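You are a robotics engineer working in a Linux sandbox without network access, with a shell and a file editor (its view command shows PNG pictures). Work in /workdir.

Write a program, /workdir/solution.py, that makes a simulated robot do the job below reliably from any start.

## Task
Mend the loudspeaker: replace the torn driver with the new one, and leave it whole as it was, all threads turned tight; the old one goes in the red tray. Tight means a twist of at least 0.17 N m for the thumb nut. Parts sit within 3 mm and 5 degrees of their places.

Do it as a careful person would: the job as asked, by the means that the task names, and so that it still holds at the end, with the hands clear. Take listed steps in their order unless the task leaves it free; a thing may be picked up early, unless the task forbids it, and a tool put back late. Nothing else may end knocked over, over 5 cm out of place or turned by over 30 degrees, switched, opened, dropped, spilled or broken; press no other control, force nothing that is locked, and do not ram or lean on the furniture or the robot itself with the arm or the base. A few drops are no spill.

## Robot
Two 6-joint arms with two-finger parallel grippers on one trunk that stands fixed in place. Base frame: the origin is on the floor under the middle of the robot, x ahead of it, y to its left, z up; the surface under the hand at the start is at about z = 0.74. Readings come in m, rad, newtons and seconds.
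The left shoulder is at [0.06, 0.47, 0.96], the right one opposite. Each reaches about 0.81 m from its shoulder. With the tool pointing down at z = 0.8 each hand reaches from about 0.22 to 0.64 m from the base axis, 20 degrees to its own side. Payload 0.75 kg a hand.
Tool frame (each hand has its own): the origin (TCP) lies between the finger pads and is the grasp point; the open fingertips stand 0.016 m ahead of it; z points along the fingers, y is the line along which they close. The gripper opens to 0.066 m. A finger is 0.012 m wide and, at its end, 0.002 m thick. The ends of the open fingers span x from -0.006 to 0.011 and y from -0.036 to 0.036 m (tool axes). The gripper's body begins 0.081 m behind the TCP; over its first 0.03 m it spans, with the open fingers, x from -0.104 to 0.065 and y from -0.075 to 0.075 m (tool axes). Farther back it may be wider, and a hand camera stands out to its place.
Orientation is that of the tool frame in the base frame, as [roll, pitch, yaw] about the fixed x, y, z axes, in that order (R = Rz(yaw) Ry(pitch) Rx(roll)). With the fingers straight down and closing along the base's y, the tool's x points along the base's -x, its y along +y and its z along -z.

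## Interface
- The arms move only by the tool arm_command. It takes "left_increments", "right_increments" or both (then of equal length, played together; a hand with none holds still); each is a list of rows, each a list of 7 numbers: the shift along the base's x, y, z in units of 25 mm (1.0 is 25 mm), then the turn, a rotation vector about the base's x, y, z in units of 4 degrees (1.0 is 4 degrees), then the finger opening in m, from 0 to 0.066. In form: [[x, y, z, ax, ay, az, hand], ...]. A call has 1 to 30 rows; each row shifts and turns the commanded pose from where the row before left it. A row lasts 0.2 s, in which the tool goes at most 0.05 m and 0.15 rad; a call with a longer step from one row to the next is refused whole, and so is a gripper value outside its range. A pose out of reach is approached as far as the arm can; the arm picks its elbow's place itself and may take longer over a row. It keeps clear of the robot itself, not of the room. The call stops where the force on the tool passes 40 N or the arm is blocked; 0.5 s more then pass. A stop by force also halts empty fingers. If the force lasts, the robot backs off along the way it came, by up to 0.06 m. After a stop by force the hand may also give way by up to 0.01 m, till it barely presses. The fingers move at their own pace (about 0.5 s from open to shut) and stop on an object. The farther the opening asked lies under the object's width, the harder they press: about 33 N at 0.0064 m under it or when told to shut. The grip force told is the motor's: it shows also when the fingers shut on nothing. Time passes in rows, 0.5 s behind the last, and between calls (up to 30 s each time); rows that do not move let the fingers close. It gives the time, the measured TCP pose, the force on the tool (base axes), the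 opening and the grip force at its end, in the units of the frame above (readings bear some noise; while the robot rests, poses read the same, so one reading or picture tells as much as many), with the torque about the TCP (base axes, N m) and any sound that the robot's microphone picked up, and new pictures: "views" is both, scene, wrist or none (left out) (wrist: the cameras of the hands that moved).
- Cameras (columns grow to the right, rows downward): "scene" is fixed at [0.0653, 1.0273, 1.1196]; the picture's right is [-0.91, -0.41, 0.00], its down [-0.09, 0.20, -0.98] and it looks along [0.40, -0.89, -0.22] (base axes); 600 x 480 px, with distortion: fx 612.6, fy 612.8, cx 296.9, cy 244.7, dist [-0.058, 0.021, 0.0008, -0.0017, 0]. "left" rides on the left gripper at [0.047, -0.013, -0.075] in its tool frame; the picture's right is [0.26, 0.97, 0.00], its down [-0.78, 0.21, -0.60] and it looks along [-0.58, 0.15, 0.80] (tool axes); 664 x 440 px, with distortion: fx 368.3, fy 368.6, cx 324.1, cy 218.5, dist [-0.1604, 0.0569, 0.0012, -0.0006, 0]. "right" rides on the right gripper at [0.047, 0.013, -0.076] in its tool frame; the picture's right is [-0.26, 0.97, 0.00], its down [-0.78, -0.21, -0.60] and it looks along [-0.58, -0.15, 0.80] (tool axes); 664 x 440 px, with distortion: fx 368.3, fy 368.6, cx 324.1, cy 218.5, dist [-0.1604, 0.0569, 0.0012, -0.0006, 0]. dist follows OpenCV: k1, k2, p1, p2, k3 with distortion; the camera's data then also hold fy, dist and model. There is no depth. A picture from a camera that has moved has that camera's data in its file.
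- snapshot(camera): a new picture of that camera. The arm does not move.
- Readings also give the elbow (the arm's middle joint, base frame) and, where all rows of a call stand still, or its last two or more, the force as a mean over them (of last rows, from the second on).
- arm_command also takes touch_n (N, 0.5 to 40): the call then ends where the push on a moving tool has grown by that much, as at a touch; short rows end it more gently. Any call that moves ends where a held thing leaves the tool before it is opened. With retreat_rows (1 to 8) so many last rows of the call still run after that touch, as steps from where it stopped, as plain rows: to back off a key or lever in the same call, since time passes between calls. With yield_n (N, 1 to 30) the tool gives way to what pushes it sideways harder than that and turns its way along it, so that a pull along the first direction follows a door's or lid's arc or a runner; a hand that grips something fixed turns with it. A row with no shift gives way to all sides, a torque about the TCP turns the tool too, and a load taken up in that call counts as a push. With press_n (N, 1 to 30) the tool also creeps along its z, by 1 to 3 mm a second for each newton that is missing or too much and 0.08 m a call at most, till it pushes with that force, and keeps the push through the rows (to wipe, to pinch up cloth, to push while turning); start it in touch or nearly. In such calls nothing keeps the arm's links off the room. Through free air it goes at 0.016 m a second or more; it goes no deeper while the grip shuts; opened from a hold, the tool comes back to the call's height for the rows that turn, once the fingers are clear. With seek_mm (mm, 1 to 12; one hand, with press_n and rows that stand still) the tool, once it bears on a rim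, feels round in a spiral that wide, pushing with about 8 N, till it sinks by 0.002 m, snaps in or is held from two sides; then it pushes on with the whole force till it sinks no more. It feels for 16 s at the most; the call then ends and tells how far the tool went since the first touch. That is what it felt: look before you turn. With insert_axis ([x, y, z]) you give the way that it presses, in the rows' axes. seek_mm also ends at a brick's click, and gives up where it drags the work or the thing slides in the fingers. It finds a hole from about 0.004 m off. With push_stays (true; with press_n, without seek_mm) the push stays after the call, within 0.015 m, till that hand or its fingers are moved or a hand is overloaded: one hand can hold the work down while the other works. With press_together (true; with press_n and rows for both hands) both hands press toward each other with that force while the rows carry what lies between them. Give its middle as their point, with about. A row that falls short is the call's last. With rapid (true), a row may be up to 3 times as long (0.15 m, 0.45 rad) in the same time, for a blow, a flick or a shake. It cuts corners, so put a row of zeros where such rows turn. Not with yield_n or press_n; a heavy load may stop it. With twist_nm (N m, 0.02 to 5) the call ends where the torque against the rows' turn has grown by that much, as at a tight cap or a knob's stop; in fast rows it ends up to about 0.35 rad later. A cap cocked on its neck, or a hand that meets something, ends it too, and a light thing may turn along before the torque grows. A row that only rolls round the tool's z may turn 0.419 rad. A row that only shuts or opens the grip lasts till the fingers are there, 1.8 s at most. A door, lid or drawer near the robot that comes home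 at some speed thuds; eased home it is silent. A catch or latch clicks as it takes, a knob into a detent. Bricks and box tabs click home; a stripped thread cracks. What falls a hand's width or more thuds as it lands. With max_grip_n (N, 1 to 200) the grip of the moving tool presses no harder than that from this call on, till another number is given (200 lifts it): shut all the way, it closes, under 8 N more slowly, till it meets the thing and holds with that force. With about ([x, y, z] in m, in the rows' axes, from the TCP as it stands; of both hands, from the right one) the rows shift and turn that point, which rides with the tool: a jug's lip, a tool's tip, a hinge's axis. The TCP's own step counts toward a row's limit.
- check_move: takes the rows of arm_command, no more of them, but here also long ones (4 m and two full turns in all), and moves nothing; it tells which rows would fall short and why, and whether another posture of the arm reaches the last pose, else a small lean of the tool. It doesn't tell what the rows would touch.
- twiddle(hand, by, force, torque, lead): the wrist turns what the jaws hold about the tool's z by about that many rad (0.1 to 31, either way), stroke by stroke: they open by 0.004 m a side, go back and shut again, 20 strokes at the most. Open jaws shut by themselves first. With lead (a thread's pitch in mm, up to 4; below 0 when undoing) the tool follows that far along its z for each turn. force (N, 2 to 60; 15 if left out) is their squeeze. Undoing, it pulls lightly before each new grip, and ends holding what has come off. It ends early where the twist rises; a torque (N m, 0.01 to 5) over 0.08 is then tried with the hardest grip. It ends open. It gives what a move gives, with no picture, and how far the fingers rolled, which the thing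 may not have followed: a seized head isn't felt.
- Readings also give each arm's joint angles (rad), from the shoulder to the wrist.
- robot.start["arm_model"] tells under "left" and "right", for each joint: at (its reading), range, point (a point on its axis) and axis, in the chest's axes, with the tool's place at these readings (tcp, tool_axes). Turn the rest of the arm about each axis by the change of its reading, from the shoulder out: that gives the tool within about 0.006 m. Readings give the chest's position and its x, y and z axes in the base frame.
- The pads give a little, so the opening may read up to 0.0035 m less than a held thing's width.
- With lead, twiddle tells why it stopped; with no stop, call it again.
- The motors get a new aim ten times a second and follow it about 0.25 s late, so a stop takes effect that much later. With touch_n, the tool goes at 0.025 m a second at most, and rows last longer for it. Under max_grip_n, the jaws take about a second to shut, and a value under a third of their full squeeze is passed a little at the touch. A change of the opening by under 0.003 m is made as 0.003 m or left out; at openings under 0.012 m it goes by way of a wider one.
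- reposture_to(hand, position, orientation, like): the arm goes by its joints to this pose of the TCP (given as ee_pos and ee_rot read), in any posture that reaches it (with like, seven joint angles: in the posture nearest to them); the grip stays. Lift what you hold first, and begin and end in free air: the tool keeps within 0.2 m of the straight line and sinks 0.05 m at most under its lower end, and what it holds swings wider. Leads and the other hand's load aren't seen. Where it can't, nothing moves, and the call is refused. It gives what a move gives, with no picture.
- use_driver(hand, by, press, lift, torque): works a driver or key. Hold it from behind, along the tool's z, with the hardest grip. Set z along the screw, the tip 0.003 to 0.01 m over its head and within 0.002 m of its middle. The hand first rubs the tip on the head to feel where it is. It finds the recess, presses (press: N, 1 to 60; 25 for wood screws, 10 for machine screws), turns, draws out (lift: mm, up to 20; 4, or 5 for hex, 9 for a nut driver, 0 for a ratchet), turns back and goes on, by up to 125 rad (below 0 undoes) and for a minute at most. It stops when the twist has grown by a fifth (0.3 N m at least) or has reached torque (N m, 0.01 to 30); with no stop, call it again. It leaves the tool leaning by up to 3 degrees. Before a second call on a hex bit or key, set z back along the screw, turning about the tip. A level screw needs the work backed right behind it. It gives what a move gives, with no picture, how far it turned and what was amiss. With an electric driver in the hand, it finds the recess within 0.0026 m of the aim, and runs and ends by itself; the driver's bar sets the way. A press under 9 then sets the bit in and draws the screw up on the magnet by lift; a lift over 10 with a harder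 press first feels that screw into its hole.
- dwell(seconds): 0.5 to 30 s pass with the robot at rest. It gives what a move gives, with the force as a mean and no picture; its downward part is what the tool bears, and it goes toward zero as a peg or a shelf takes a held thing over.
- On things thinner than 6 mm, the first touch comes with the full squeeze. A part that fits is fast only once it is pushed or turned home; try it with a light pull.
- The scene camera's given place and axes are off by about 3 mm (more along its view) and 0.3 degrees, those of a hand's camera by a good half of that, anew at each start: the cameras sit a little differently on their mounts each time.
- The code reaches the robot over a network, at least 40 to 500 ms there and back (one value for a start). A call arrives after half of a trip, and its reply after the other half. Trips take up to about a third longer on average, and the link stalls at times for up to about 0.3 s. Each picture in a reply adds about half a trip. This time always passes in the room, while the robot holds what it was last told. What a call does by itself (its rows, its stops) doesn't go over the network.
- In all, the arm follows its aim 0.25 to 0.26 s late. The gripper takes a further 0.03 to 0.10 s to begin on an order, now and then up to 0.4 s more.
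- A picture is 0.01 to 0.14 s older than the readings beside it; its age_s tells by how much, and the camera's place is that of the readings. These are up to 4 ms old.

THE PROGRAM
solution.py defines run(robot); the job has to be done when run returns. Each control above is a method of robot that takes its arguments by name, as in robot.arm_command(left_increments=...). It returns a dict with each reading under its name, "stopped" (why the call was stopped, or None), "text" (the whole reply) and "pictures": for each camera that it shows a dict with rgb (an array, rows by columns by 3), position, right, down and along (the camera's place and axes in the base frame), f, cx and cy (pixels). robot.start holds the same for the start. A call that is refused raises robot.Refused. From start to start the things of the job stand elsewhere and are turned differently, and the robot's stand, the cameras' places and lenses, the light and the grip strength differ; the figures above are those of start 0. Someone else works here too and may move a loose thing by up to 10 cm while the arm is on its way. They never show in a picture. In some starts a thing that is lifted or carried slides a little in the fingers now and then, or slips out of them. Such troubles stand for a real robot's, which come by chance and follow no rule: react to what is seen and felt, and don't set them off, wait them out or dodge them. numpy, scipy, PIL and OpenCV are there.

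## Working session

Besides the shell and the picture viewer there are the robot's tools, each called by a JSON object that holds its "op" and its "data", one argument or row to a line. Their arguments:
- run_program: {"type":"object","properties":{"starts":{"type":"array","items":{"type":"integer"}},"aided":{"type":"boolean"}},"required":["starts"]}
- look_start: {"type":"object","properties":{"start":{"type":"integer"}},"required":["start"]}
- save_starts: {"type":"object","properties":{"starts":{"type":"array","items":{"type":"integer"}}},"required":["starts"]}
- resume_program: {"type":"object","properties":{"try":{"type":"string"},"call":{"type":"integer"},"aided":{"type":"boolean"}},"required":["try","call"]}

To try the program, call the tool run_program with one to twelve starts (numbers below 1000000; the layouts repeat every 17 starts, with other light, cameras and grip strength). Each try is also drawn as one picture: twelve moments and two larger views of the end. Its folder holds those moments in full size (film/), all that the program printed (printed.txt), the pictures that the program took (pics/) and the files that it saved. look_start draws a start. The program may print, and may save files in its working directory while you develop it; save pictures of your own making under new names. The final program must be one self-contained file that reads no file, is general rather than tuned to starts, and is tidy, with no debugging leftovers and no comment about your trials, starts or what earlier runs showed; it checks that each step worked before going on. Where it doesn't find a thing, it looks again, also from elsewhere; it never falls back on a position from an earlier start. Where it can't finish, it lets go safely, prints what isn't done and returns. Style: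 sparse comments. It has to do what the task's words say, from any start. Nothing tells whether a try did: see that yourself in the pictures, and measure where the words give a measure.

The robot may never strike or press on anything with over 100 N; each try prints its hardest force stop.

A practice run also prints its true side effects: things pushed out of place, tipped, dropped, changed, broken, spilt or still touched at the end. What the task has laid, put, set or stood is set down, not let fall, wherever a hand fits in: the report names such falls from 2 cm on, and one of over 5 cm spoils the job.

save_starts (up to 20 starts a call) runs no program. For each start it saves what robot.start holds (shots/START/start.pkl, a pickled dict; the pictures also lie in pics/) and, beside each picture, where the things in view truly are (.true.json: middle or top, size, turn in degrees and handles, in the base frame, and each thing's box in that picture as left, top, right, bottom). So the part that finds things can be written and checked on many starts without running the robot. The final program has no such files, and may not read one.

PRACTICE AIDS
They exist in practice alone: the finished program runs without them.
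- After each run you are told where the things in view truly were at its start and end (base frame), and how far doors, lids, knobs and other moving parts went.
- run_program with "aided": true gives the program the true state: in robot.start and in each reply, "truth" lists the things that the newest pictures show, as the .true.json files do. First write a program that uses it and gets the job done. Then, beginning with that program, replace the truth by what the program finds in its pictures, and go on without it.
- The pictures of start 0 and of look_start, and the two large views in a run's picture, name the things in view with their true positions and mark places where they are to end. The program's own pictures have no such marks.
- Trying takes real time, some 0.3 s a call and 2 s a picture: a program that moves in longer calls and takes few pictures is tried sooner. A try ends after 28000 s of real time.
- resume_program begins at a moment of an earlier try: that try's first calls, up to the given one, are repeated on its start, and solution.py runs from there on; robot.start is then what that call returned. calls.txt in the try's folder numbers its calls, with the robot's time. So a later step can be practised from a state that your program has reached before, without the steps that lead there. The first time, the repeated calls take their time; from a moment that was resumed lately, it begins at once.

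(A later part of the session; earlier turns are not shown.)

```bash
cd /workdir && cat src/f_job.py
```

```text
# ---------------------------------------------------------------- moving the parts

CLEAR = (STUD_TOP + 15) * MM
ABOVE_ALL = 0.08
ROUND_ABOUT = [(0, 0), (-0.1, 0), (0, -0.17), (0, 0.17), (0.12, 0), (0, -0.35), (0, 0.35),
               (0.1, -0.27), (0.1, 0.27), (-0.12, -0.27), (-0.12, 0.27)]
TIPPED = 18 * DEG


class Handling(Bench):

    def __init__(self, robot):
        super().__init__(robot)
        self.working = None

    def nearer_arm(self, place):
        return min(self.arms, key=lambda arm: np.linalg.norm(place - arm.chain.shoulder) + 0.005 * arm.sign)

    def rise(self, arm):
        """Lifts a hand straight up, till it is above all on the cabinet."""
        height = self.cabinet[2, 3] + ABOVE_ALL - arm.tool()[2, 3]
        if height > 0.008:
            arm.move(arm.within_reach(shifted(arm.tool(), Z * height), 13 * MM), pace=0.015)

    def rest(self, arm):
        self.rise(arm)
        arm.reposture(pose((0.27, 0.40 * arm.sign, 1.02), pointing(-0.3 * arm.sign)))

    def use(self, arm):
        """Gets the other hand out of the way."""
        if self.working is not arm:
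            self.rest(self.arms[self.arms[0] is arm])
        self.working = arm

    def travel(self, arm, target, opening=None):
        """The reckoned command strays a little, so it is set anew before the arm stretches out."""
        arm.aim_known &= arm.chain.slack(arm.read) < arm.chain.slack(target) + 0.1
        arm.regain_aim()
        arm.move(target, opening, pace=0.035)

    def view(self, arm, place, distance):
        """A picture of a place from above, with that place clear of the fingers."""
        self.use(arm)
        self.rise(arm)
        point = apply(arm.mount(), unit(np.array([0, -0.25, 1])) * distance)
        lean = min(arm.lean_for(place, point, 0.04), 40 * DEG)
        target = holding(place, pointing(arm.chain.azimuth(place), lean), point)
        target[2, 3] = max(target[2, 3], self.cabinet[2, 3] + ABOVE_ALL)
        self.travel(arm, arm.within_reach(target, 0.03), OPEN)
        return self.look(arm)

    def views_round(self, near):
        """Places on the table round a point, each with a picture of it."""
        for x, y in ROUND_ABOUT:
            place = np.array([near[0] + x, near[1] + y, self.table_height])
            yield place, self.view(self.nearer_arm(place), place, 0.3)

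    def confirm(self, part):
        """Takes a close look at where a part is thought to be. Tells whether it is there."""
        self.put(part, "lost", self.place_of(part))
        place = apply(part.where, part.hold)
        return self.spot(self.view(self.nearer_arm(place), place, 0.15), part, place, 0.025, least=12)

    def search(self, part):
        """Looks for a part round its last place, from one side after the other."""
        self.put(part, "lost", self.place_of(part))
        near = np.r_[part.where[:2, 3], self.cabinet[2, 3]]
        views = self.views_round(near)
        if np.linalg.norm(near - self.cabinet[:3, 3]) < 0.12:
            views = chain([(near, self.view(self.nearer_arm(near), near, 0.17))], views)
        for place, picture in views:
            if self.spot(picture, part, place, 0.2) and (part.on != "astray" or self.confirm(part)):
                return
        self.put(part, "lost", pose(near))
        raise Trouble(f"the {part.name} is not to be found")

    def search_cabinet(self):
        if not any(self.find_cabinet(picture, place, 0.13) for place, picture in self.views_round(self.cabinet[:3, 3])):
            raise Trouble("the loudspeaker is not to be found")

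    def search_tray(self):
        near = (self.cabinet if self.tray.on == "lost" else self.tray.where)[:3, 3]
        if not any(self.find_tray(picture) for _, picture in self.views_round(near)):
            raise Trouble("the red tray is not to be found")

    # ------------------------------------------------------------ choosing a grasp

    def route(self, part, where, on):
        """The poses by which a part leaves that place. A tipped part needs room to be turned over."""
        above = shifted(where, Z * (self.cabinet[2, 3] + CLEAR - apply(where, part.holes)[:, 2].min()))
        if part.foot and on != "table":
            return [above, shifted(above, self.cabinet[:3, :3] @ [-0.035, 0, part.foot])]
        return [shifted(above, Z * (part.foot + 0.08 * (tilt_of(where) > TIPPED)))]

    def clearance(self, part, tool, opening):
        points = apply(tool, hand_points(opening))
        return min(points[:, 2].min() - self.table_height,
                   *(shape.gap(apply(inv(where), points)) for shape, where in self.things(but=part)))

    def best_end(self, arm, part, grasp, poses, on):
        """The cost and the pose of the best of the ways in which a part may be turned at one end of a carry."""
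        options = []
        for turned in poses:
            tools = [p @ grasp for p in [turned, *self.route(part, turned, on)]]
            slack = min(map(arm.chain.slack, tools)) / MM
            if slack > 7:
                off = wrap(heading_of(tools[0]) - arm.chain.azimuth(turned[:3, 3]))
                load = max(arm.chain.load(tool, part.foot > 0) for tool in tools)
                bend = min(map(arm.chain.bend, np.linspace(*tools[:2], 4))) / DEG
                strain = 0.3 * max(35 - slack, 0) + 5 * max(15 - slack, 0) + 400 * max(load - EASY_LOAD, 0)
                options.append((3 * off ** 2 + strain + 0.1 * max(28 - bend, 0) ** 2, turned))
        best = np.inf, None
        for cost, turned in sorted(options, key=lambda option: option[0]):
            if cost < best[0]:
                gap = self.clearance(part, turned @ grasp, part.width + 0.012)
                if gap > -MM and (on != "astray" or arm.allows(turned @ grasp)):
                    best = min(best, (cost + 8 * max(6 - gap / MM, 0), turned), key=lambda option: option[0])
        return best

    def best_goal(self, arm, part, grasp, goal, on):
        yaws = np.arange(0, 360, 180 if on == "studs" and not part.round else 15) * DEG
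        return self.best_end(arm, part, grasp, [pose(goal[:3, 3], turn(Z * yaw) @ goal[:3, :3]) for yaw in yaws], on)

    def choose_grasp(self, arm, part, goal, on):
        """The cost of the best carry with that arm, the tool's pose on the part, and the part's pose at first."""
        source = self.stance(part)
        poses = [source @ level((0, 0, 0), yaw * DEG) for yaw in range(0, 360, 15 if part.round else 180)]
        tipped = round(tilt_of(source) / (90 * DEG)) * 90
        pad = PAD + Z * 3 * MM * (tipped > 0)
        best = np.inf, None, None
        for lean in sorted(range(-50 if tipped else 0, 54, 2), key=abs):
            for heading in part.headings * -arm.sign if abs(lean) < best[0] else []:
                grasp = holding(part.hold, pointing(heading, (tipped + lean) * DEG), pad)
                cost, turned = self.best_end(arm, part, grasp, poses, part.on)
                cost += abs(lean) + (10 * abs(heading) if on == "studs" else 0)
                if cost < best[0]:
                    cost += self.best_goal(arm, part, grasp, goal, on)[0]
                    best = min(best, (cost, grasp, turned), key=lambda option: option[0])
        return best

    # ------------------------------------------------------------ picking and placing

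    def stance(self, part, like=None):
        """Where the part stands, counted as turned about its own axis like another pose."""
        place = self.place_of(part)
        if tilt_of(place) < (5 * DEG if part.on == "astray" else 2 * TIPPED):
            place = level(place[:3, 3], yaw_of(place))
        by = 0 if like is None else yaw_of(inv(place) @ like)
        return place @ level((0, 0, 0), by if part.round else by - wrap(by, np.pi))

    def watch(self, arm, part):
        picture = self.look(arm)
        if part.on is not arm:
            if not part.seen:
                raise Trouble(f"the {part.name} is not where it should be")
        elif not arm.holds(part):
            raise Trouble(f"the {part.name} has left the fingers")
        elif part.share < 0.5:
            sure, _, where = self.seek(picture, part, self.place_of(part), SLID)
            if sure > max(part.share + 0.1, 0.4):
                self.put(part, arm, where)

    def seize(self, arm, part, grasp, like):
        above = self.route(part, self.stance(part, like), part.on)[0]
        self.travel(arm, above @ grasp, part.width + 0.016)
        if above[2, 3] - self.place_of(part)[2, 3] > 0.07:
            self.look(arm)
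            self.travel(arm, shifted(self.stance(part, like) @ grasp, Z * 0.035))
        self.watch(arm, part)
        target = self.stance(part, like) @ grasp
        arm.settle(shifted(target, Z * (arm.tool()[2, 3] - target[2, 3])), PAD, (2, 2, 2, 2, 2, 10), tries=3)
        arm.opening = part.width + 0.012
        if not arm.sink(target, short=1.5 * MM) and arm.miss(target)[0][2] < -5 * MM:
            raise Trouble(f"the fingers were held up above the {part.name}")
        arm.settle(target, PAD, (1.5, 1.5, 1.5, 1.3, 1.3, 2.5), tries=4)
        arm.grip(0.0)
        if not arm.holds(part):
            raise Trouble(f"the fingers missed the {part.name}")

    def pick(self, arm, part, grasp, like):
        self.seize(arm, part, grasp, like)
        on, source = part.on, self.stance(part, like)
        if on == "table" and part.store is None:
            part.store = source
        self.put(part, arm, source)
        part.where[1, 3] -= apply(part.where, part.hold)[1]
        arm.laden = part.foot > 0
        self.lift(arm, part, source, on)

    def lift(self, arm, part, source, on):
        above, *onward = self.route(part, source, on)
        for _ in range(5):
            if on == "studs" or on == "astray" and not part.round:
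                arm.climb(self.tool_for(part, above), part.where[:3, 3])
                self.jostled()
            else:
                arm.move(self.tool_for(part, above), pace=0.02)
            self.watch(arm, part)
            if (apply(above, part.holes) - apply(self.place_of(part), part.holes))[:, 2].max() < 6 * MM:
                break
        else:
            raise Trouble(f"the {part.name} would not come free")
        for where in onward:
            arm.move(self.tool_for(part, where))

    def bring(self, arm, part, goal, on):
        for where in self.route(part, goal, on)[::-1]:
            self.travel(arm, self.tool_for(part, where))
        self.watch(arm, part)

    def tool_for(self, part, where):
        """The tool's pose that puts the held part there. The turn of a round part about its axis doesn't count."""
        grasp = inv(part.where)
        return where @ level((0, 0, 0), -heading_of(grasp) * part.round) @ grasp

    def let_go(self, arm, part, on):
        self.put(part, on, self.place_of(part))
        arm.laden = False
        arm.grip(part.width + 0.012)
        self.jostled()

    def withdraw(self, arm, part):
        height = self.cabinet[2, 3] + CLEAR - self.place_of(part)[2, 3]
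        arm.move(shifted(arm.tool(), Z * (0.04 if height > 0.07 else height)), pace=0.012)
        if part.on != "astray":
            self.watch(arm, part)
        self.rise(arm)

    def set_down(self, part, on, place, axes):
        arm, goal = part.on, pose(place[:3, 3], axes)
        if on != "baffle":
            self.travel(arm, shifted(self.tool_for(part, goal), Z * 0.02))
        short = 0.6 * MM if on == "baffle" else -12 * MM
        if arm.sink(self.tool_for(part, goal), part.where[:3, 3], short) and on != "baffle":
            raise Trouble(f"there is nothing under the {part.name}")
        if self.place_of(part)[2, 3] > goal[2, 3] + 15 * MM:
            raise Trouble(f"the {part.name} is held up above its place")
        self.let_go(arm, part, on)
        self.withdraw(arm, part)

    def height_of(self, part):
        """How high the highest of the part's holes is above the baffle."""
        return apply(inv(self.cabinet) @ self.place_of(part), part.holes)[:, 2].max()

    def slip_on(self, part, axes, end):
        """Puts a held part over the studs, lowers it to that height and lets go."""
        arm = part.on

        def at(height):
            return self.tool_for(part, pose(apply(self.cabinet, np.r_[part.seat[:2, 3], height]), axes))

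        def entered():
            return self.height_of(part) < (STUD_TOP - 2.5) * MM

        turns = (1.5, 1.5, 5) if part.round else (1, 1, 0.4)
        for _ in range(6):
            point = part.where[:3, 3]
            arm.settle(at(CLEAR), point, (*turns, 2, 2, 5), tries=3)
            arm.sink(at(STUD_TOP * MM), point, 6 * MM, (*turns, 1.2, 1.2, 1.5))
            self.watch(arm, part)
            point = part.where[:3, 3]
            over = shifted(at(STUD_TOP * MM), arm.rise()[1] * 4 * MM)
            for _ in range(6):
                if entered() or arm.settle(over, point, (*turns, 0.7, 0.7, 3), tries=1):
                    break
            for depth in 4 * MM, 8 * MM:
                free = arm.sink(at(STUD_TOP * MM), point, -depth, (*turns, 0.9, 0.9, 1.5))
                self.jostled()
                self.watch(arm, part)
                if entered() or not free:
                    break
            if entered():
                break
            arm.climb(at(CLEAR), part.where[:3, 3])
            self.watch(arm, part)
        else:
            raise Trouble(f"the {part.name} would not go over the studs")
        arm.sink(at(end), part.where[:3, 3], 0.6 * MM, None)
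        self.let_go(arm, part, "studs")

    def best_carry(self, part, goal, on, arms=None):
        nearer = self.nearer_arm((self.place_of(part) + goal)[:3, 3] / 2)
        options = [(*self.choose_grasp(arm, part, goal, on), arm) for arm in arms or self.arms]
        return min(options, key=lambda option: option[0] + 3 * (option[3] is not nearer))

    def fetch(self, part, on, place, arms=None):
        """Brings a part above a place, which a function gives in the base frame. Gives its axes there."""
        if not part.held:
            cost, grasp, like, arm = self.best_carry(part, place(), on, arms)
            if cost == np.inf:
                raise Trouble(f"the {part.name} is out of reach")
            self.use(arm)
            self.pick(arm, part, grasp, like)
        goal = self.best_goal(part.on, part, self.tool_for(part, np.eye(4)), place(), on)[1]
        if goal is None:
            raise Trouble(f"the {part.name} cannot be brought to its place")
        self.bring(part.on, part, goal, on)
        return goal[:3, :3]


# ---------------------------------------------------------------- the job

THREAD, PITCH = 6.3 * MM, 1 * MM
TIGHT = 0.31
ATTEMPTS = 8
HARD_CARRY = 100
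AROUND_NUT, NUT_GRIP = 36 * MM, 11 * MM
ON_AXIS = np.array([0, 0, 11]) * MM
SPOTS = np.array([(-52, 67), (-70, 28), (38, 70), (69, 38)]) * MM


class Job(Handling):

    def nut_arm(self, nut):
        return self.nearer_arm((self.cabinet @ nut.seat)[:3, 3])

    def turns_from_seat(self, nut):
        return (nut.where[2, 3] - nut.seat[2, 3]) / PITCH
< truncated lines 321-332 >
...M]) - 0.4 * above
        return holding(centre + turn(Z * heading) @ [outward, 0, above], pointing(heading, lean), ON_AXIS)

    def swing(self, arm, nut):
        """How far the wrist may roll either way: the pads of a leaning hand turn askew as it rolls."""
        lean = np.arccos(-self.on_nut(arm, nut)[2, 2].clip(-1, 1))
        return np.arcsin(min(5 * DEG / (lean + 1e-6), 0.86))

    def reach_nut(self, arm, nut):
        self.use(arm)
        if np.linalg.norm(arm.miss(self.on_nut(arm, nut))[0]) > 0.012:
            self.travel(arm, self.on_nut(arm, nut, 0.05), 0.04)
            self.watch(arm, nut)
            self.travel(arm, self.on_nut(arm, nut, 0.018))
            self.watch(arm, nut)
            arm.move(self.on_nut(arm, nut), pace=0.01)
            self.watch(arm, nut)

    def wind_to(self, arm, nut, angle):
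        """Centres the open fingers on a nut, with the wrist rolled to that angle."""
        target = self.on_nut(arm, nut)
        if np.linalg.norm(arm.miss(target, ON_AXIS)[0][:2]) > 7 * MM:
            raise Trouble(f"the fingers are off the {nut.name}")
        arm.regain_aim()
        if abs(angle - arm.q[5]) > 0.1:
            arm.rows(arm.rolled(angle - arm.q[5], arm.eased()))
        target = target @ level((0, 0, 0), yaw_of(inv(target) @ arm.tool()))
        limits = np.array([3, 3, 5, 1.4, 1.4, 2.6 + 0.25 * self.turns_from_seat(nut)])
        for leeway in 1, 1.2, 1.4, 1.4:
            if leeway > 1 or np.linalg.norm(arm.miss(target)[1]) > 2.5 * DEG:
                arm.move(target, pace=0.01)
            if arm.settle(target, ON_AXIS, limits * leeway, tries=3):
                return
        raise Trouble(f"the fingers would not settle round the {nut.name}")

    def spin(self, arm, nut, by):
        """Turns a nut toward that angle, clockwise, by as many strokes as fit in one call. Gives the turns made."""
        swing = self.swing(arm, nut)
        half = np.clip(by / 2, -swing, swing)
        self.wind_to(arm, nut, -half)
        start = arm.eased(high=-arm.miss(self.on_nut(arm, nut), ON_AXIS)[0][2])
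        there = arm.rolled(2 * half, start)
        aims = [start] * 2 + there + there[-1:] + arm.rolled(-2 * half, there[-1])
        shut = 0.0 if by < 0 and self.turns_from_seat(nut) < 0.4 else nut.width - 4 * MM
        openings = [AROUND_NUT] + [shut] * (1 + len(there)) + [AROUND_NUT] * (1 + len(there))
        count = min(30 // len(aims), round(by / half / 2))
        arm.rows(aims * count, openings * count)
        self.turned(nut, 2 * half * count)
        self.watch(arm, nut)
        return abs(half) * count / np.pi

    def undo(self, nut):
        arm = self.nut_arm(nut)
        self.reach_nut(arm, nut)
        near_top = 0.0
        for _ in range(50):
            high = self.turns_from_seat(nut) > 4.7
            near_top += high * self.spin(arm, nut, -2 * np.pi)
            if high and near_top > 2.3:
                self.wind_to(arm, nut, 0)
                return self.rise(arm)
        raise Trouble(f"the {nut.name} would not come off")

    def tighten(self, arm, nut):
        """One slow stroke, feeling the twist at each step. Tells whether the full twist was reached."""
        swing = self.swing(arm, nut)
        self.wind_to(arm, nut, -swing)
        arm.grip(0.0)
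        twists, tight = [0.08] * 5, False
        while not tight and arm.holds(nut) and arm.q[5] < swing + np.interp(twists[-1], [0.08, 0.2], [0, 0.3]):
            step = np.interp(twists[-1], [0.06, 0.1, TIGHT - 0.03, TIGHT + 0.03], [0.25, 0.16, 0.06, 0.01])
            arm.rows(arm.rolled(step, arm.aim))
            twists.append(arm.torque[2])
            tight = np.mean(twists[-2:]) > TIGHT or np.mean(twists[-5:]) > TIGHT - 0.05
        arm.grip(AROUND_NUT)
        self.turned(nut, arm.q[5] + swing)
        self.watch(arm, nut)
        return tight

    def do_up(self, nut):
        arm = self.nut_arm(nut)
        self.reach_nut(arm, nut)
        for _ in range(50):
            left = self.turns_from_seat(nut) - 0.45
            if left > 0.1:
                self.spin(arm, nut, left * 2 * np.pi)
            elif self.tighten(arm, nut) and self.turns_from_seat(nut) < 0.8:
                return self.rise(arm)
        raise Trouble(f"the {nut.name} would not turn tight")

    # ------------------------------------------------------------ the steps

    def survey(self):
        start = self.robot.start
        scene = Picture(start["pictures"]["scene"])
        unsure = [arm for arm in self.arms if not arm.calibrate_mount(start)]
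        if self.find_cabinet(scene, self.cabinet[:3, 3], 0.25):
            pictures = [self.look(arm, arm.picture(start)) for arm in self.arms]
        else:
            self.search_cabinet()
            pictures = [self.look(self.working)]
        for picture in [scene] + pictures:
            self.find_tray(picture)
        if not any(self.spot(p, self.new, p.camera[:3, 3] + 0.15 * X, 0.3) for p in pictures[::-1]):
            self.put(self.new, "lost", self.cabinet)
        for arm in unsure:
            self.rest(arm)
            arm.calibrate_mount(self.robot.snapshot(camera=arm.side))
        self.inspect_cabinet()

    def inspect_cabinet(self):
        """The cabinet is square: only a close view tells surely which way its studs stand."""
        middle = self.cabinet[:3, 3]
        if not self.find_cabinet(self.view(self.nearer_arm(middle), middle, 0.22), middle, 0.02):
            self.search_cabinet()
        self.look(self.working)

    def free_spot(self, arm):
        """A spot for a nut or a sleeve on the baffle, on that hand's side if one is free there."""
        others = [other.where[:3, 3] for other in self.parts if other.on == "baffle"]
        spots = [np.array([x, y * side, 0]) for side in (arm.sign, -arm.sign) for x, y in SPOTS]
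        return next(pose(spot) for spot in spots if all(np.linalg.norm(spot - other) > 0.035 for other in others))

    def park(self, part):
        arm = part.on if part.held else self.nearer_arm(self.place_of(part)[:3, 3])
        spot = self.free_spot(arm)
        axes = self.fetch(part, "baffle", lambda: self.cabinet @ spot, None if part.on == "astray" else [arm])
        self.set_down(part, "baffle", self.cabinet @ spot, axes)

    def stand_up(self, part):
        """Sets a fallen nut so nearly upright that it drops on its foot. Where one turn won't do, on its side."""
        spot = self.free_spot(self.nearer_arm(self.place_of(part)[:3, 3]))
        for goal in (spot @ part.tipped(tilt * DEG) for tilt in (20, 55, 90)):
            if self.best_carry(part, self.cabinet @ goal, "astray")[0] < np.inf:
                axes = self.fetch(part, "astray", lambda: self.cabinet @ goal)
                self.set_down(part, "astray", self.cabinet @ goal, axes)
                return self.search(part)
        raise Trouble(f"the {part.name} is out of reach")

    def put_aside(self, part, arms=None):
        """Stands a part at its store, its place on the table."""
        self.set_down(part, "table", part.store, self.fetch(part, "table", lambda: part.store, arms))

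    def bare_spot(self, arm, part, places, cost):
        """Views places on the table till a spot shows at which the cost, a function of the free room, is finite."""
        away = np.abs(MAP - self.cabinet[:3, 3])
        row = (away[..., 0] < 0.1) & (away[..., 1] < 0.6)
        pictures = []
        for x, y in places:
            pictures.append(self.view(arm, np.array([x, y, self.table_height]), 0.38))
            costs = cost(free_room(pictures, self.table_height, row))
            if costs.min() < np.inf:
                return pose(MAP.reshape(-1, 3)[costs.argmin()] + Z * (self.table_height + part.foot))

    def spot_aside(self, arm, part):
        middle, out = self.cabinet[:3, 3], arm.chain.distances(MAP)
        near = np.where((out > 0.24) & (out < 0.5), 0.2 * np.abs(MAP - middle).sum(2), np.inf)
        places = [(middle[0] - 0.03, middle[1] + aside * arm.sign) for aside in (0.48, 0.3, 0.62)]
        return self.bare_spot(arm, part, places, lambda room: np.where(room > 0.095, near - room.clip(0, 0.13), np.inf))

    def spot_between(self, arm, part):
        far = np.maximum(*(each.chain.distances(MAP) for each in self.arms))
        beside = np.linalg.norm((np.abs(apply(inv(self.cabinet), MAP)[..., :2]) - CABINET_HALF).clip(0), axis=2)
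        cost = np.where((far < 0.65) & (beside > 0.08), far - 0.5 * beside, np.inf)
        places = [(self.cabinet[0, 3] - 0.1, y * arm.sign) for y in (0.05, -0.05, 0.15)]
        return self.bare_spot(arm, part, places, lambda room: np.where(room > 0.04, cost - 0.5 * room, np.inf))

    def take_off_nut(self, nut):
        if nut.on == "studs":
            self.undo(nut)
        if nut.on != "baffle":
            self.park(nut)

    def take_off_sleeve(self, sleeve):
        if sleeve.on != "baffle":
            self.park(sleeve)

    def take_off_guard(self, guard):
        first = self.nearer_arm(self.cabinet[:3, 3] - 0.02 * Y)
        for arm in sorted(self.arms, key=lambda arm: arm is not first):
            if guard.store is None:
                guard.store = self.spot_aside(arm, guard)
        if guard.store is None:
            raise Trouble("there is no room on the table for the guard")
        if guard.on != "table":
            self.put_aside(guard, [self.nearer_arm(guard.store[:3, 3])])

    def tray_place(self):
        return pose(np.r_[self.tray.where[:2, 3], self.table_height + TRAY_FLOOR + self.torn.foot])

    def hand_over(self, torn):
        """Where no arm can bear the torn driver all the way, one stands it on the table for the other."""
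        if self.tray.on == "lost":
            self.search_tray()
        if torn.held or self.best_carry(torn, self.tray_place(), "table")[0] > HARD_CARRY:
            if torn.store is None:
                torn.store = self.spot_between(self.nearer_arm(self.tray.where[:3, 3]), torn)
            if torn.store is not None:
                self.put_aside(torn)

    def in_tray(self, part):
        place = apply(inv(self.tray.where), self.place_of(part)[:3, 3])
        return part.on == "table" and (np.abs(place[:2]) < TRAY_SIZE / 2 - 0.045).all()

    def discard(self, torn):
        if not torn.held:
            self.search_tray()
        if not self.in_tray(torn):
            axes, place = self.fetch(torn, "table", self.tray_place), self.tray_place()
            if self.find_tray(self.scene()) and np.linalg.norm(self.tray_place() - place) > 0.035:
                axes, place = self.fetch(torn, "table", self.tray_place), self.tray_place()
            self.set_down(torn, "table", place, axes)
            self.search_tray()
        if not self.in_tray(torn):
            raise Trouble("the torn driver is not in the tray")

    def seated(self, part):
        return part.on == "studs" and np.linalg.norm(part.where[:3, 3] - part.seat[:3, 3]) < 2.5 * MM

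    def put_on(self, part):
        if not self.seated(part):
            self.slip_on(part, self.fetch(part, "studs", lambda: self.cabinet @ part.seat), part.seat[2, 3])
            self.withdraw(self.working, part)
        if not self.seated(part):
            raise Trouble(f"the {part.name} is not seated")

    def screw_on(self, nut):
        if nut.on != "studs":
            start = shifted(nut.seat, Z * THREAD)
            self.slip_on(nut, self.fetch(nut, "studs", lambda: self.cabinet @ start), start[2, 3])
        self.do_up(nut)

    def recover(self, part):
        """Gets the hand clear and finds out where the part has got to."""
        arm, place = self.working, self.place_of(part)
        if part.on is arm and arm.holds(part):
            over_seat = np.linalg.norm((place - self.cabinet @ part.seat)[:2, 3]) < 0.015
            return self.lift(arm, part, self.stance(part), "studs" if over_seat else "table")
        self.put(part, "lost", place)
        arm.laden = False
        arm.grip(part.width + 0.012)
        self.rise(arm)
        self.look(arm)
        if not self.cabinet_seen and np.linalg.norm(place[:3, 3] - self.cabinet[:3, 3]) < 0.15:
            self.search_cabinet()
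            self.look(self.working)
        self.search(part)
        for _ in range(4):
            if tilt_of(self.place_of(part)) < 2 * TIPPED:
                return
            self.stand_up(part)
        raise Trouble(f"the {part.name} would not stand up")

    def can_wait(self, step, part):
        """A nut that has fallen in under the guard is fetched once that is off."""
        return step == self.take_off_nut and part.on in ("lost", "astray") and self.guard.on == "studs"

    def insist(self, step, part):
        for attempt in range(ATTEMPTS):
            try:
                if attempt or part.on in ("lost", "astray"):
                    self.recover(part)
                return step(part)
            except (Trouble, np.linalg.LinAlgError) as trouble:
                if attempt == ATTEMPTS - 1:
                    raise
                print(f"Trying again, as {trouble}")
                if attempt and self.can_wait(step, part):
                    return

    def empty_hand(self, part):
        """Sets a held part down: in its usual place if that can be done, else right where it is."""
        arm = part.on
        with suppress(Trouble):
            self.recover(part)
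            (self.park if part.round else self.discard if part is self.torn else self.put_aside)(part)
        if part.held:
            with suppress(Trouble):
                arm.rows([shifted(arm.aim, -0.25 * Z)], touch_n=10)
            self.let_go(arm, part, "lost")

    def stand_clear(self):
        for part in self.parts:
            with suppress(Trouble):
                if part.held:
                    self.empty_hand(part)
        for arm in self.arms:
            for _ in range(3):
                with suppress(Trouble):
                    self.rest(arm)
                    break

    def steps(self):
        plan = [("take off", self.take_off_nut, self.nuts), ("take off", self.take_off_guard, [self.guard]),
                ("gather", self.take_off_nut, self.nuts), ("take off", self.take_off_sleeve, self.sleeves),
                ("reach", self.hand_over, [self.torn]), ("discard", self.discard, [self.torn]),
                ("put on", self.put_on, [self.new, *self.sleeves[::-1], self.guard]),
                ("screw on", self.screw_on, self.nuts[::-1])]
        return [(f"{words} the {part.name}", step, part) for words, step, parts in plan for part in parts]


def run(robot):
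    job = Job(robot)
    left = job.steps()
    try:
        job.survey()
        while left:
            job.insist(*left[0][1:])
            left.pop(0)
        print("The loudspeaker is mended and the torn driver is in the red tray.")
    except Exception as trouble:
        print(f"Stopped, as {trouble}. Not done: {', '.join(words for words, _, _ in left)}.")
    if job.working:
        job.stand_clear()
```

```bash
cd /workdir && grep -n "=====\|TROUBLE\|Trying\|STOP\|stopped\|left the\|CHECKPOINT" runs/057_start101/log.txt | cut -c1-200; cat runs/057_start101/printed.txt | tail -30 | cut -c1-200
```

```text
23:===== 0 take_off_nut left nut
116:=== CHECKPOINT 0 at call 60, wall 483 {'reposture_to': 25, 'arm_command': 325, 'snapshot': 69}
117:===== 1 take_off_nut right nut
222:  #126 t349 arm_ l n6 d[-70.1  98.1   7.2] r2  -> [397.1 129.4 921.7] F[ 0.7 -0.6  1.1] T[0.07, 0.05, 0.0] w0.0 g24 heard: thud stopped in row 6 (left hand): the held thing left the tool; the comm
223:PRINT Trying again, as the left arm fell short: stopped in row 6 (left hand): the held thing left the tool; the commanded pose is now the measured one
284:=== CHECKPOINT 1 at call 154, wall 1083 {'reposture_to': 27, 'arm_command': 804, 'snapshot': 148}
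285:===== 2 take_off_guard guard
328:=== CHECKPOINT 2 at call 176, wall 1171 {'reposture_to': 29, 'arm_command': 876, 'snapshot': 159}
329:===== 3 take_off_nut left nut
332:=== CHECKPOINT 3 at call 176, wall 1171 {'reposture_to': 29, 'arm_command': 876, 'snapshot': 159}
333:===== 4 take_off_nut right nut
336:=== CHECKPOINT 4 at call 176, wall 1171 {'reposture_to': 29, 'arm_command': 876, 'snapshot': 159}
337:===== 5 take_off_sleeve left sleeve
376:=== CHECKPOINT 5 at call 194, wall 1241 {'reposture_to': 29, 'arm_command': 933, 'snapshot': 169}
377:===== 6 take_off_sleeve right sleeve
411:PRINT Trying again, as the right sleeve has left the fingers
469:=== CHECKPOINT 6 at call 236, wall 1397 {'reposture_to': 29, 'arm_command': 1062, 'snapshot': 185}
470:===== 7 hand_over torn driver
478:=== CHECKPOINT 7 at call 236, wall 1398 {'reposture_to': 29, 'arm_command': 1062, 'snapshot': 185}
479:===== 8 discard torn driver
490:PRINT Trying again, as the torn driver is not where it should be
566:=== CHECKPOINT 8 at call 278, wall 1564 {'reposture_to': 35, 'arm_command': 1167, 'snapshot': 220}
567:===== 9 put_on new driver
856:PRINT Trying again, as the new driver would not go over the studs
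860:  #418 t772 arm_ r n8 d[-41.9  -4.9  21.9] r2  -> [439.8  64.2 907.6] F[-2.2 -1.1 -1.8] T[-0.27, 0.01, -0.08] w20.3 g33 stops so far: 1 stopped in row 8 (right hand): the arm was blocked; the comm
865:PRINT TROUBLE in 9 put_on new driver the right arm fell short: stopped in row 8 (right hand): the arm was blocked; the commanded pose is now the measured one
Trying again, as the left arm fell short: stopped in row 6 (left hand): the held thing left the tool; the commanded pose is now the measured one
Trying again, as the right sleeve has left the fingers
Trying again, as the torn driver is not where it should be
Trying again, as the new driver would not go over the studs
TROUBLE in 9 put_on new driver the right arm fell short: stopped in row 8 (right hand): the arm was blocked; the commanded pose is now the measured one
```

```bash
cd /workdir && cat src/e_bench.py
```

```text
# ---------------------------------------------------------------- what is where

WORK_AREA = np.array([0.47, 0, 0.74])
FIXED = spread(1e-3, 1e-3, 1e-3, 1e-3)
SEATED = spread(0.2, 0.7, 0.6, 0.2)
THREADED = spread(0.3, 0.1, 0.15, 0.6)
RESTING = spread(0.4, 2, 1.5, 0.4)
ON_TABLE = spread(0.8, 3, 4.5, 2.5)
ASTRAY = spread(4, 4, 4.5, 4.5)
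SLID = spread(6, 6, 5, 6)
GRIPPED = np.diag(np.r_[np.array([1.2, 5, 1.5]) * DEG, np.array([1.5, 0.5, 1.5]) * MM] ** 2)


class Part:
    """A loose part. It is on the "studs", the "baffle", the "table" or an arm, or it is "astray" or "lost".

    Its pose is given in the frame of the cabinet or the tool where these carry it, else in the base frame.
    """

    def __init__(self, name, shape, seat=(0, 0, 0), hold=0, width=0, foot=0, holes=(0,), headings=None):
        self.name, self.shape = name, shape
        self.seat, self.hold, self.width = pose(np.array(seat) * MM), Z * hold * MM, width * MM
        self.foot, self.holes = foot * MM, np.outer(holes, Y) * MM
        self.round, self.headings = headings is None, np.array(headings or [0]) * DEG
        self.on, self.where = "studs", self.seat
        self.store = None
        self.share = self.sought = 0.0

    @property
    def held(self):
        return isinstance(self.on, Arm)

    @property
    def seen(self):
        return self.share > 0.4 and self.sought > 15

    def tipped(self, tilt):
        """The pose of a nut or sleeve that touches a level plane at that tilt."""
        axes = turn(Y * tilt)
        return pose(-Z * (self.shape.edges(Z)[:, :3] @ axes[2]).min(), axes)


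class Bench:
    """Keeps track of the cabinet and the parts through the hands' cameras."""

    def __init__(self, robot):
        self.robot = robot
        self.calibration = Calibration()
        self.calibration.set_cabinet(WORK_AREA + Z * CABINET_HEIGHT * MM, 0)
        self.arms = [Arm(robot, side, self.calibration) for side in ("left", "right")]
        self.cabinet_shape = cabinet_shape()
        studs = {"left": STUD_Y, "right": -STUD_Y}
        nut, sleeve, driver = nut_shape(), sleeve_shape(), driver_shape()
        self.nuts = [Part(k + " nut", nut, (0, y, 31), 8, 25) for k, y in studs.items()]
        self.sleeves = [Part(k + " sleeve", sleeve, (0, y, 4), 12, 15) for k, y in studs.items()]
        ears = STUD_Y, -STUD_Y
        self.guard = Part("guard", guard_shape(), (0, 0, 26), 13, 31, 0, ears, [0])
        self.torn, self.new = (Part(k + " driver", driver, (0, 0, 0), 3, 20, DRIVER_FOOT, ears, headings)
                               for k, headings in (("torn", [0, 20, 30, 40, 50]), ("new", [10, 20, 30, 40])))
        self.tray = Part("red tray", tray_shape(), headings=[0])
        self.new.on = self.tray.on = "lost"
        self.parts = self.nuts + self.sleeves + [self.guard, self.torn, self.new, self.tray]
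        self.cabinet_seen = False

    @property
    def cabinet(self):
        return self.calibration.cabinet()

    @property
    def table_height(self):
        return self.cabinet[2, 3] - CABINET_HEIGHT * MM

    def place_of(self, part):
        if part.held:
            return part.on.tool() @ part.where
        return self.cabinet @ part.where if part.on in ("studs", "baffle") else part.where

    def jostled(self):
        self.calibration.loosen_cabinet(1.5 * MM, 1 * DEG)

    def look(self, arm, picture=None):
        """Takes a picture and corrects the calibration and the poses of all that it shows."""
        picture = picture or arm.picture()
        calibration = self.calibration
        expected = calibration.expect(lambda state: inv(arm.camera(state)) @ calibration.cabinet(state))
        fit = Fit()
        fit.add("camera", arm.camera(), FIXED)
        fit.add("cabinet", *expected[:2], self.cabinet_shape, on="camera")
        for part in self.parts:
            place, yaw = part.where[:3, 3], yaw_of(part.where)
            if part.on is arm:
                moved = adjoint(inv(part.where) @ pose(PAD))
                fit.add(part.name, inv(arm.mount()) @ part.where, moved @ GRIPPED @ moved.T, part.shape, on="camera")
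            elif part.on == "studs":
                fit.add(part.name, level([*part.seat[:2, 3], place[2]], yaw), THREADED if part in self.nuts else SEATED,
                        part.shape, on="cabinet")
            elif part.on == "baffle":
                fit.add(part.name, level([*place[:2], part.foot], yaw), RESTING, part.shape, on="cabinet")
            elif part.on == "table" and np.linalg.norm(place - arm.camera()[:3, 3]) < 0.33:
                fit.add(part.name, level(place, yaw), ON_TABLE, part.shape)
            elif part.on == "astray" and np.linalg.norm(place - arm.camera()[:3, 3]) < 0.25:
                fit.add(part.name, part.where, ASTRAY, part.shape)
        fit.view(picture, "camera", fit.shapes)
        fit.solve()
        self.cabinet_seen = fit.support["cabinet"][0] > 25 and fit.share("cabinet") > 0.35
        if self.cabinet_seen:
            calibration.learn(expected, fit.between("camera", "cabinet"), fit.doubt("camera", "cabinet"))
        for part in self.parts:
            part.share = part.sought = 0.0
            if part.name in fit.poses:
                part.share, part.sought = fit.share(part.name), fit.support[part.name][1]
                if part.seen and part.on in ("studs", "baffle"):
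                    part.where = fit.between("cabinet", part.name)
                elif part.seen:
                    part.where = (arm.mount() if part.on is arm else arm.camera()) @ fit.between("camera", part.name)
        picture.camera = arm.camera()
        return picture

    def scene(self):
        return Picture(self.robot.snapshot(camera="scene")["pictures"]["scene"])

    def things(self, but=None):
        """The shapes and poses of all that is known, but one part."""
        return [(self.cabinet_shape, self.cabinet)] + [(part.shape, self.place_of(part)) for part in self.parts
                                                       if part is not but and part.on != "lost"]

    def seek(self, picture, part, where, doubt):
        """Looks for a part about a pose. Gives how sure that is (0 to 1), the evidence, and the pose that fits."""
        fit = Fit()
        fit.add("camera", picture.camera, FIXED)
        for number, (shape, place) in enumerate(self.things(but=part)):
            fit.add(number, place, FIXED, shape)
        fit.add(part.name, where, doubt, part.shape)
        fit.view(picture, "camera", [part.name])
        score = fit.solve()
        found, sought = fit.support[part.name]
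        return found / (sought + 10), score - 0.35 * sought, fit.poses[part.name]

    def put(self, part, on, where):
        """Notes what carries a part, and its pose in the base frame."""
        part.on, part.where = on, np.eye(4)
        part.where = inv(self.place_of(part)) @ where

    def find_cabinet(self, picture, near, reach):
        """Looks for the cabinet, with what stands on it, within that reach of a place. Tells whether it was found."""
        middle = pose(np.r_[near[:2], self.cabinet[2, 3]])
        found = [(-np.inf, 0, middle)]
        for rough in sweep(picture, self.cabinet_shape, middle, reach, np.arange(-40, 50, 10) * DEG, [], 3):
            for yaw in yaw_of(rough), wrap(yaw_of(rough) + np.pi / 2, np.pi):
                fit = Fit()
                fit.add("camera", picture.camera, FIXED)
                fit.add("cabinet", level(rough[:3, 3], yaw), spread(0.2, 4, 10, 2), self.cabinet_shape)
                for part in self.parts:
                    if part.on in ("studs", "baffle"):
                        fit.add(part.name, part.where, SEATED, part.shape, on="cabinet")
                fit.view(picture, "camera", fit.shapes)
                found.append((fit.solve(2), fit.share("cabinet"), fit.poses["cabinet"]))
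        _, share, where = max(found, key=lambda f: f[0])
        if share > 0.3:
            self.calibration.set_cabinet(np.r_[where[:2, 3], middle[2, 3]], yaw_of(where))
        return share > 0.3

    def find_tray(self, picture):
        """Fits the tray's edges where it was and where the picture is red. Tells whether it was found."""
        signs = redness(picture, self.table_height + 0.02, self.things(but=self.tray))
        yaws, scores = match_rectangle(signs, TRAY_SIZE)
        best = np.unravel_index(scores.argmax(), scores.shape)
        red = level(MAP[best[1:]] + Z * self.table_height, yaws[best[0]])
        found = [self.seek(picture, self.tray, red @ level((0, 0, 0), yaw), spread(0.3, 5, 12, 2))
                 for yaw in (0, np.pi / 2) if scores[best] > 0.7]
        if self.tray.on == "table":
            sure, evidence, where = self.seek(picture, self.tray, self.tray.where, ON_TABLE)
            found.append((sure, evidence + 10, where))
        sure, _, where = max(found, key=lambda f: f[1], default=(0, 0, None))
        if sure > 0.35:
            self.put(self.tray, "table", where)
        return sure > 0.35

    def vacant(self, part, where):
        """Tells whether a place is free of the other parts, for which the part might be mistaken."""
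        low = where[2, 3] < self.cabinet[2, 3] - 0.03
        others = [other for other in self.parts if other not in (part, self.tray) and other.on != "lost"]
        return all(np.linalg.norm((where - self.place_of(other))[:2, 3]) > 0.7 * max(part.shape.size, other.shape.size)
                   for other in others if other.shape is part.shape or low and other.on == "table")

    def landings(self, part, near):
        """Ways in which a part may have come to rest: what it is on then, a pose and the doubt about it."""
        table, top = pose([*near[:2], self.table_height + part.foot]), pose([*near[:2], self.cabinet[2, 3]])
        if not part.round:
            askew = shifted(top, Z * (part.seat[2, 3] + 6 * MM))
            return [("table", table, spread(0.5, 4, 4, 2)), ("astray", askew, spread(8, 4, 4, 6))]
        planes = [table, top] + [shifted(top, Z * 0.03)] * (self.guard.on == "studs")
        tilts = (0, 55, 90, 125, 180) if part in self.nuts else (0,)
        return [("astray", plane @ part.tipped(tilt * DEG), spread(8 if tilt % 180 else 1.5, 4, 4, 4))
                for plane in planes for tilt in tilts]

    def hints(self, picture, part, middle, reach):
        """Poses level with a given one and within that reach of it, at which a picture may show the part."""
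        things = self.things(but=part)
        if part in self.nuts:
            known = [apply(self.place_of(nut), nut.hold) for nut in self.nuts if nut.on != "lost"]
            yaws = np.arange(0, 360 if abs(middle[2, 2]) < 0.9 else 1, 15) * DEG
            return [where for patch in brass_patches(picture, but=known)
                    for where in lay_over(picture, patch, part.shape, middle, yaws, things)
                    if np.abs(where - middle)[:2, 3].max() < reach]
        coarse, fine = (np.arange(0, 1 if part.round else 180, step) * DEG for step in (60, 5))
        return [turned for where in sweep(picture, part.shape, middle, reach, coarse, things, 3)
                for turned in sweep(picture, part.shape, where, 0, fine, things, 1)]

    def spot(self, picture, part, near, reach, least=0):
        """Looks for a part at its seat and within that reach of a place. Tells whether it was found."""
        cabinet = self.cabinet
        sure, _, where = self.seek(picture, part, cabinet @ part.seat, spread(1, 2, 1.5, 3))
        if sure > 0.5 and self.vacant(part, where):
            self.put(part, "studs", where)
            return True
        found = []
        for on, middle, doubt in self.landings(part, near):
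            for where in self.hints(picture, part, middle, reach):
                over_cabinet = np.abs(apply(inv(cabinet), where[:3, 3])[:2]).max() < CABINET_HALF
                if over_cabinet == (where[2, 3] > cabinet[2, 3] - 0.03):
                    found.append((*self.seek(picture, part, where, doubt), on))
        for sure, evidence, where, on in sorted(found, key=lambda f: -f[1]):
            if sure > 0.45 and evidence > least and self.vacant(part, where):
                self.put(part, on, where)
                return True
        return False
```

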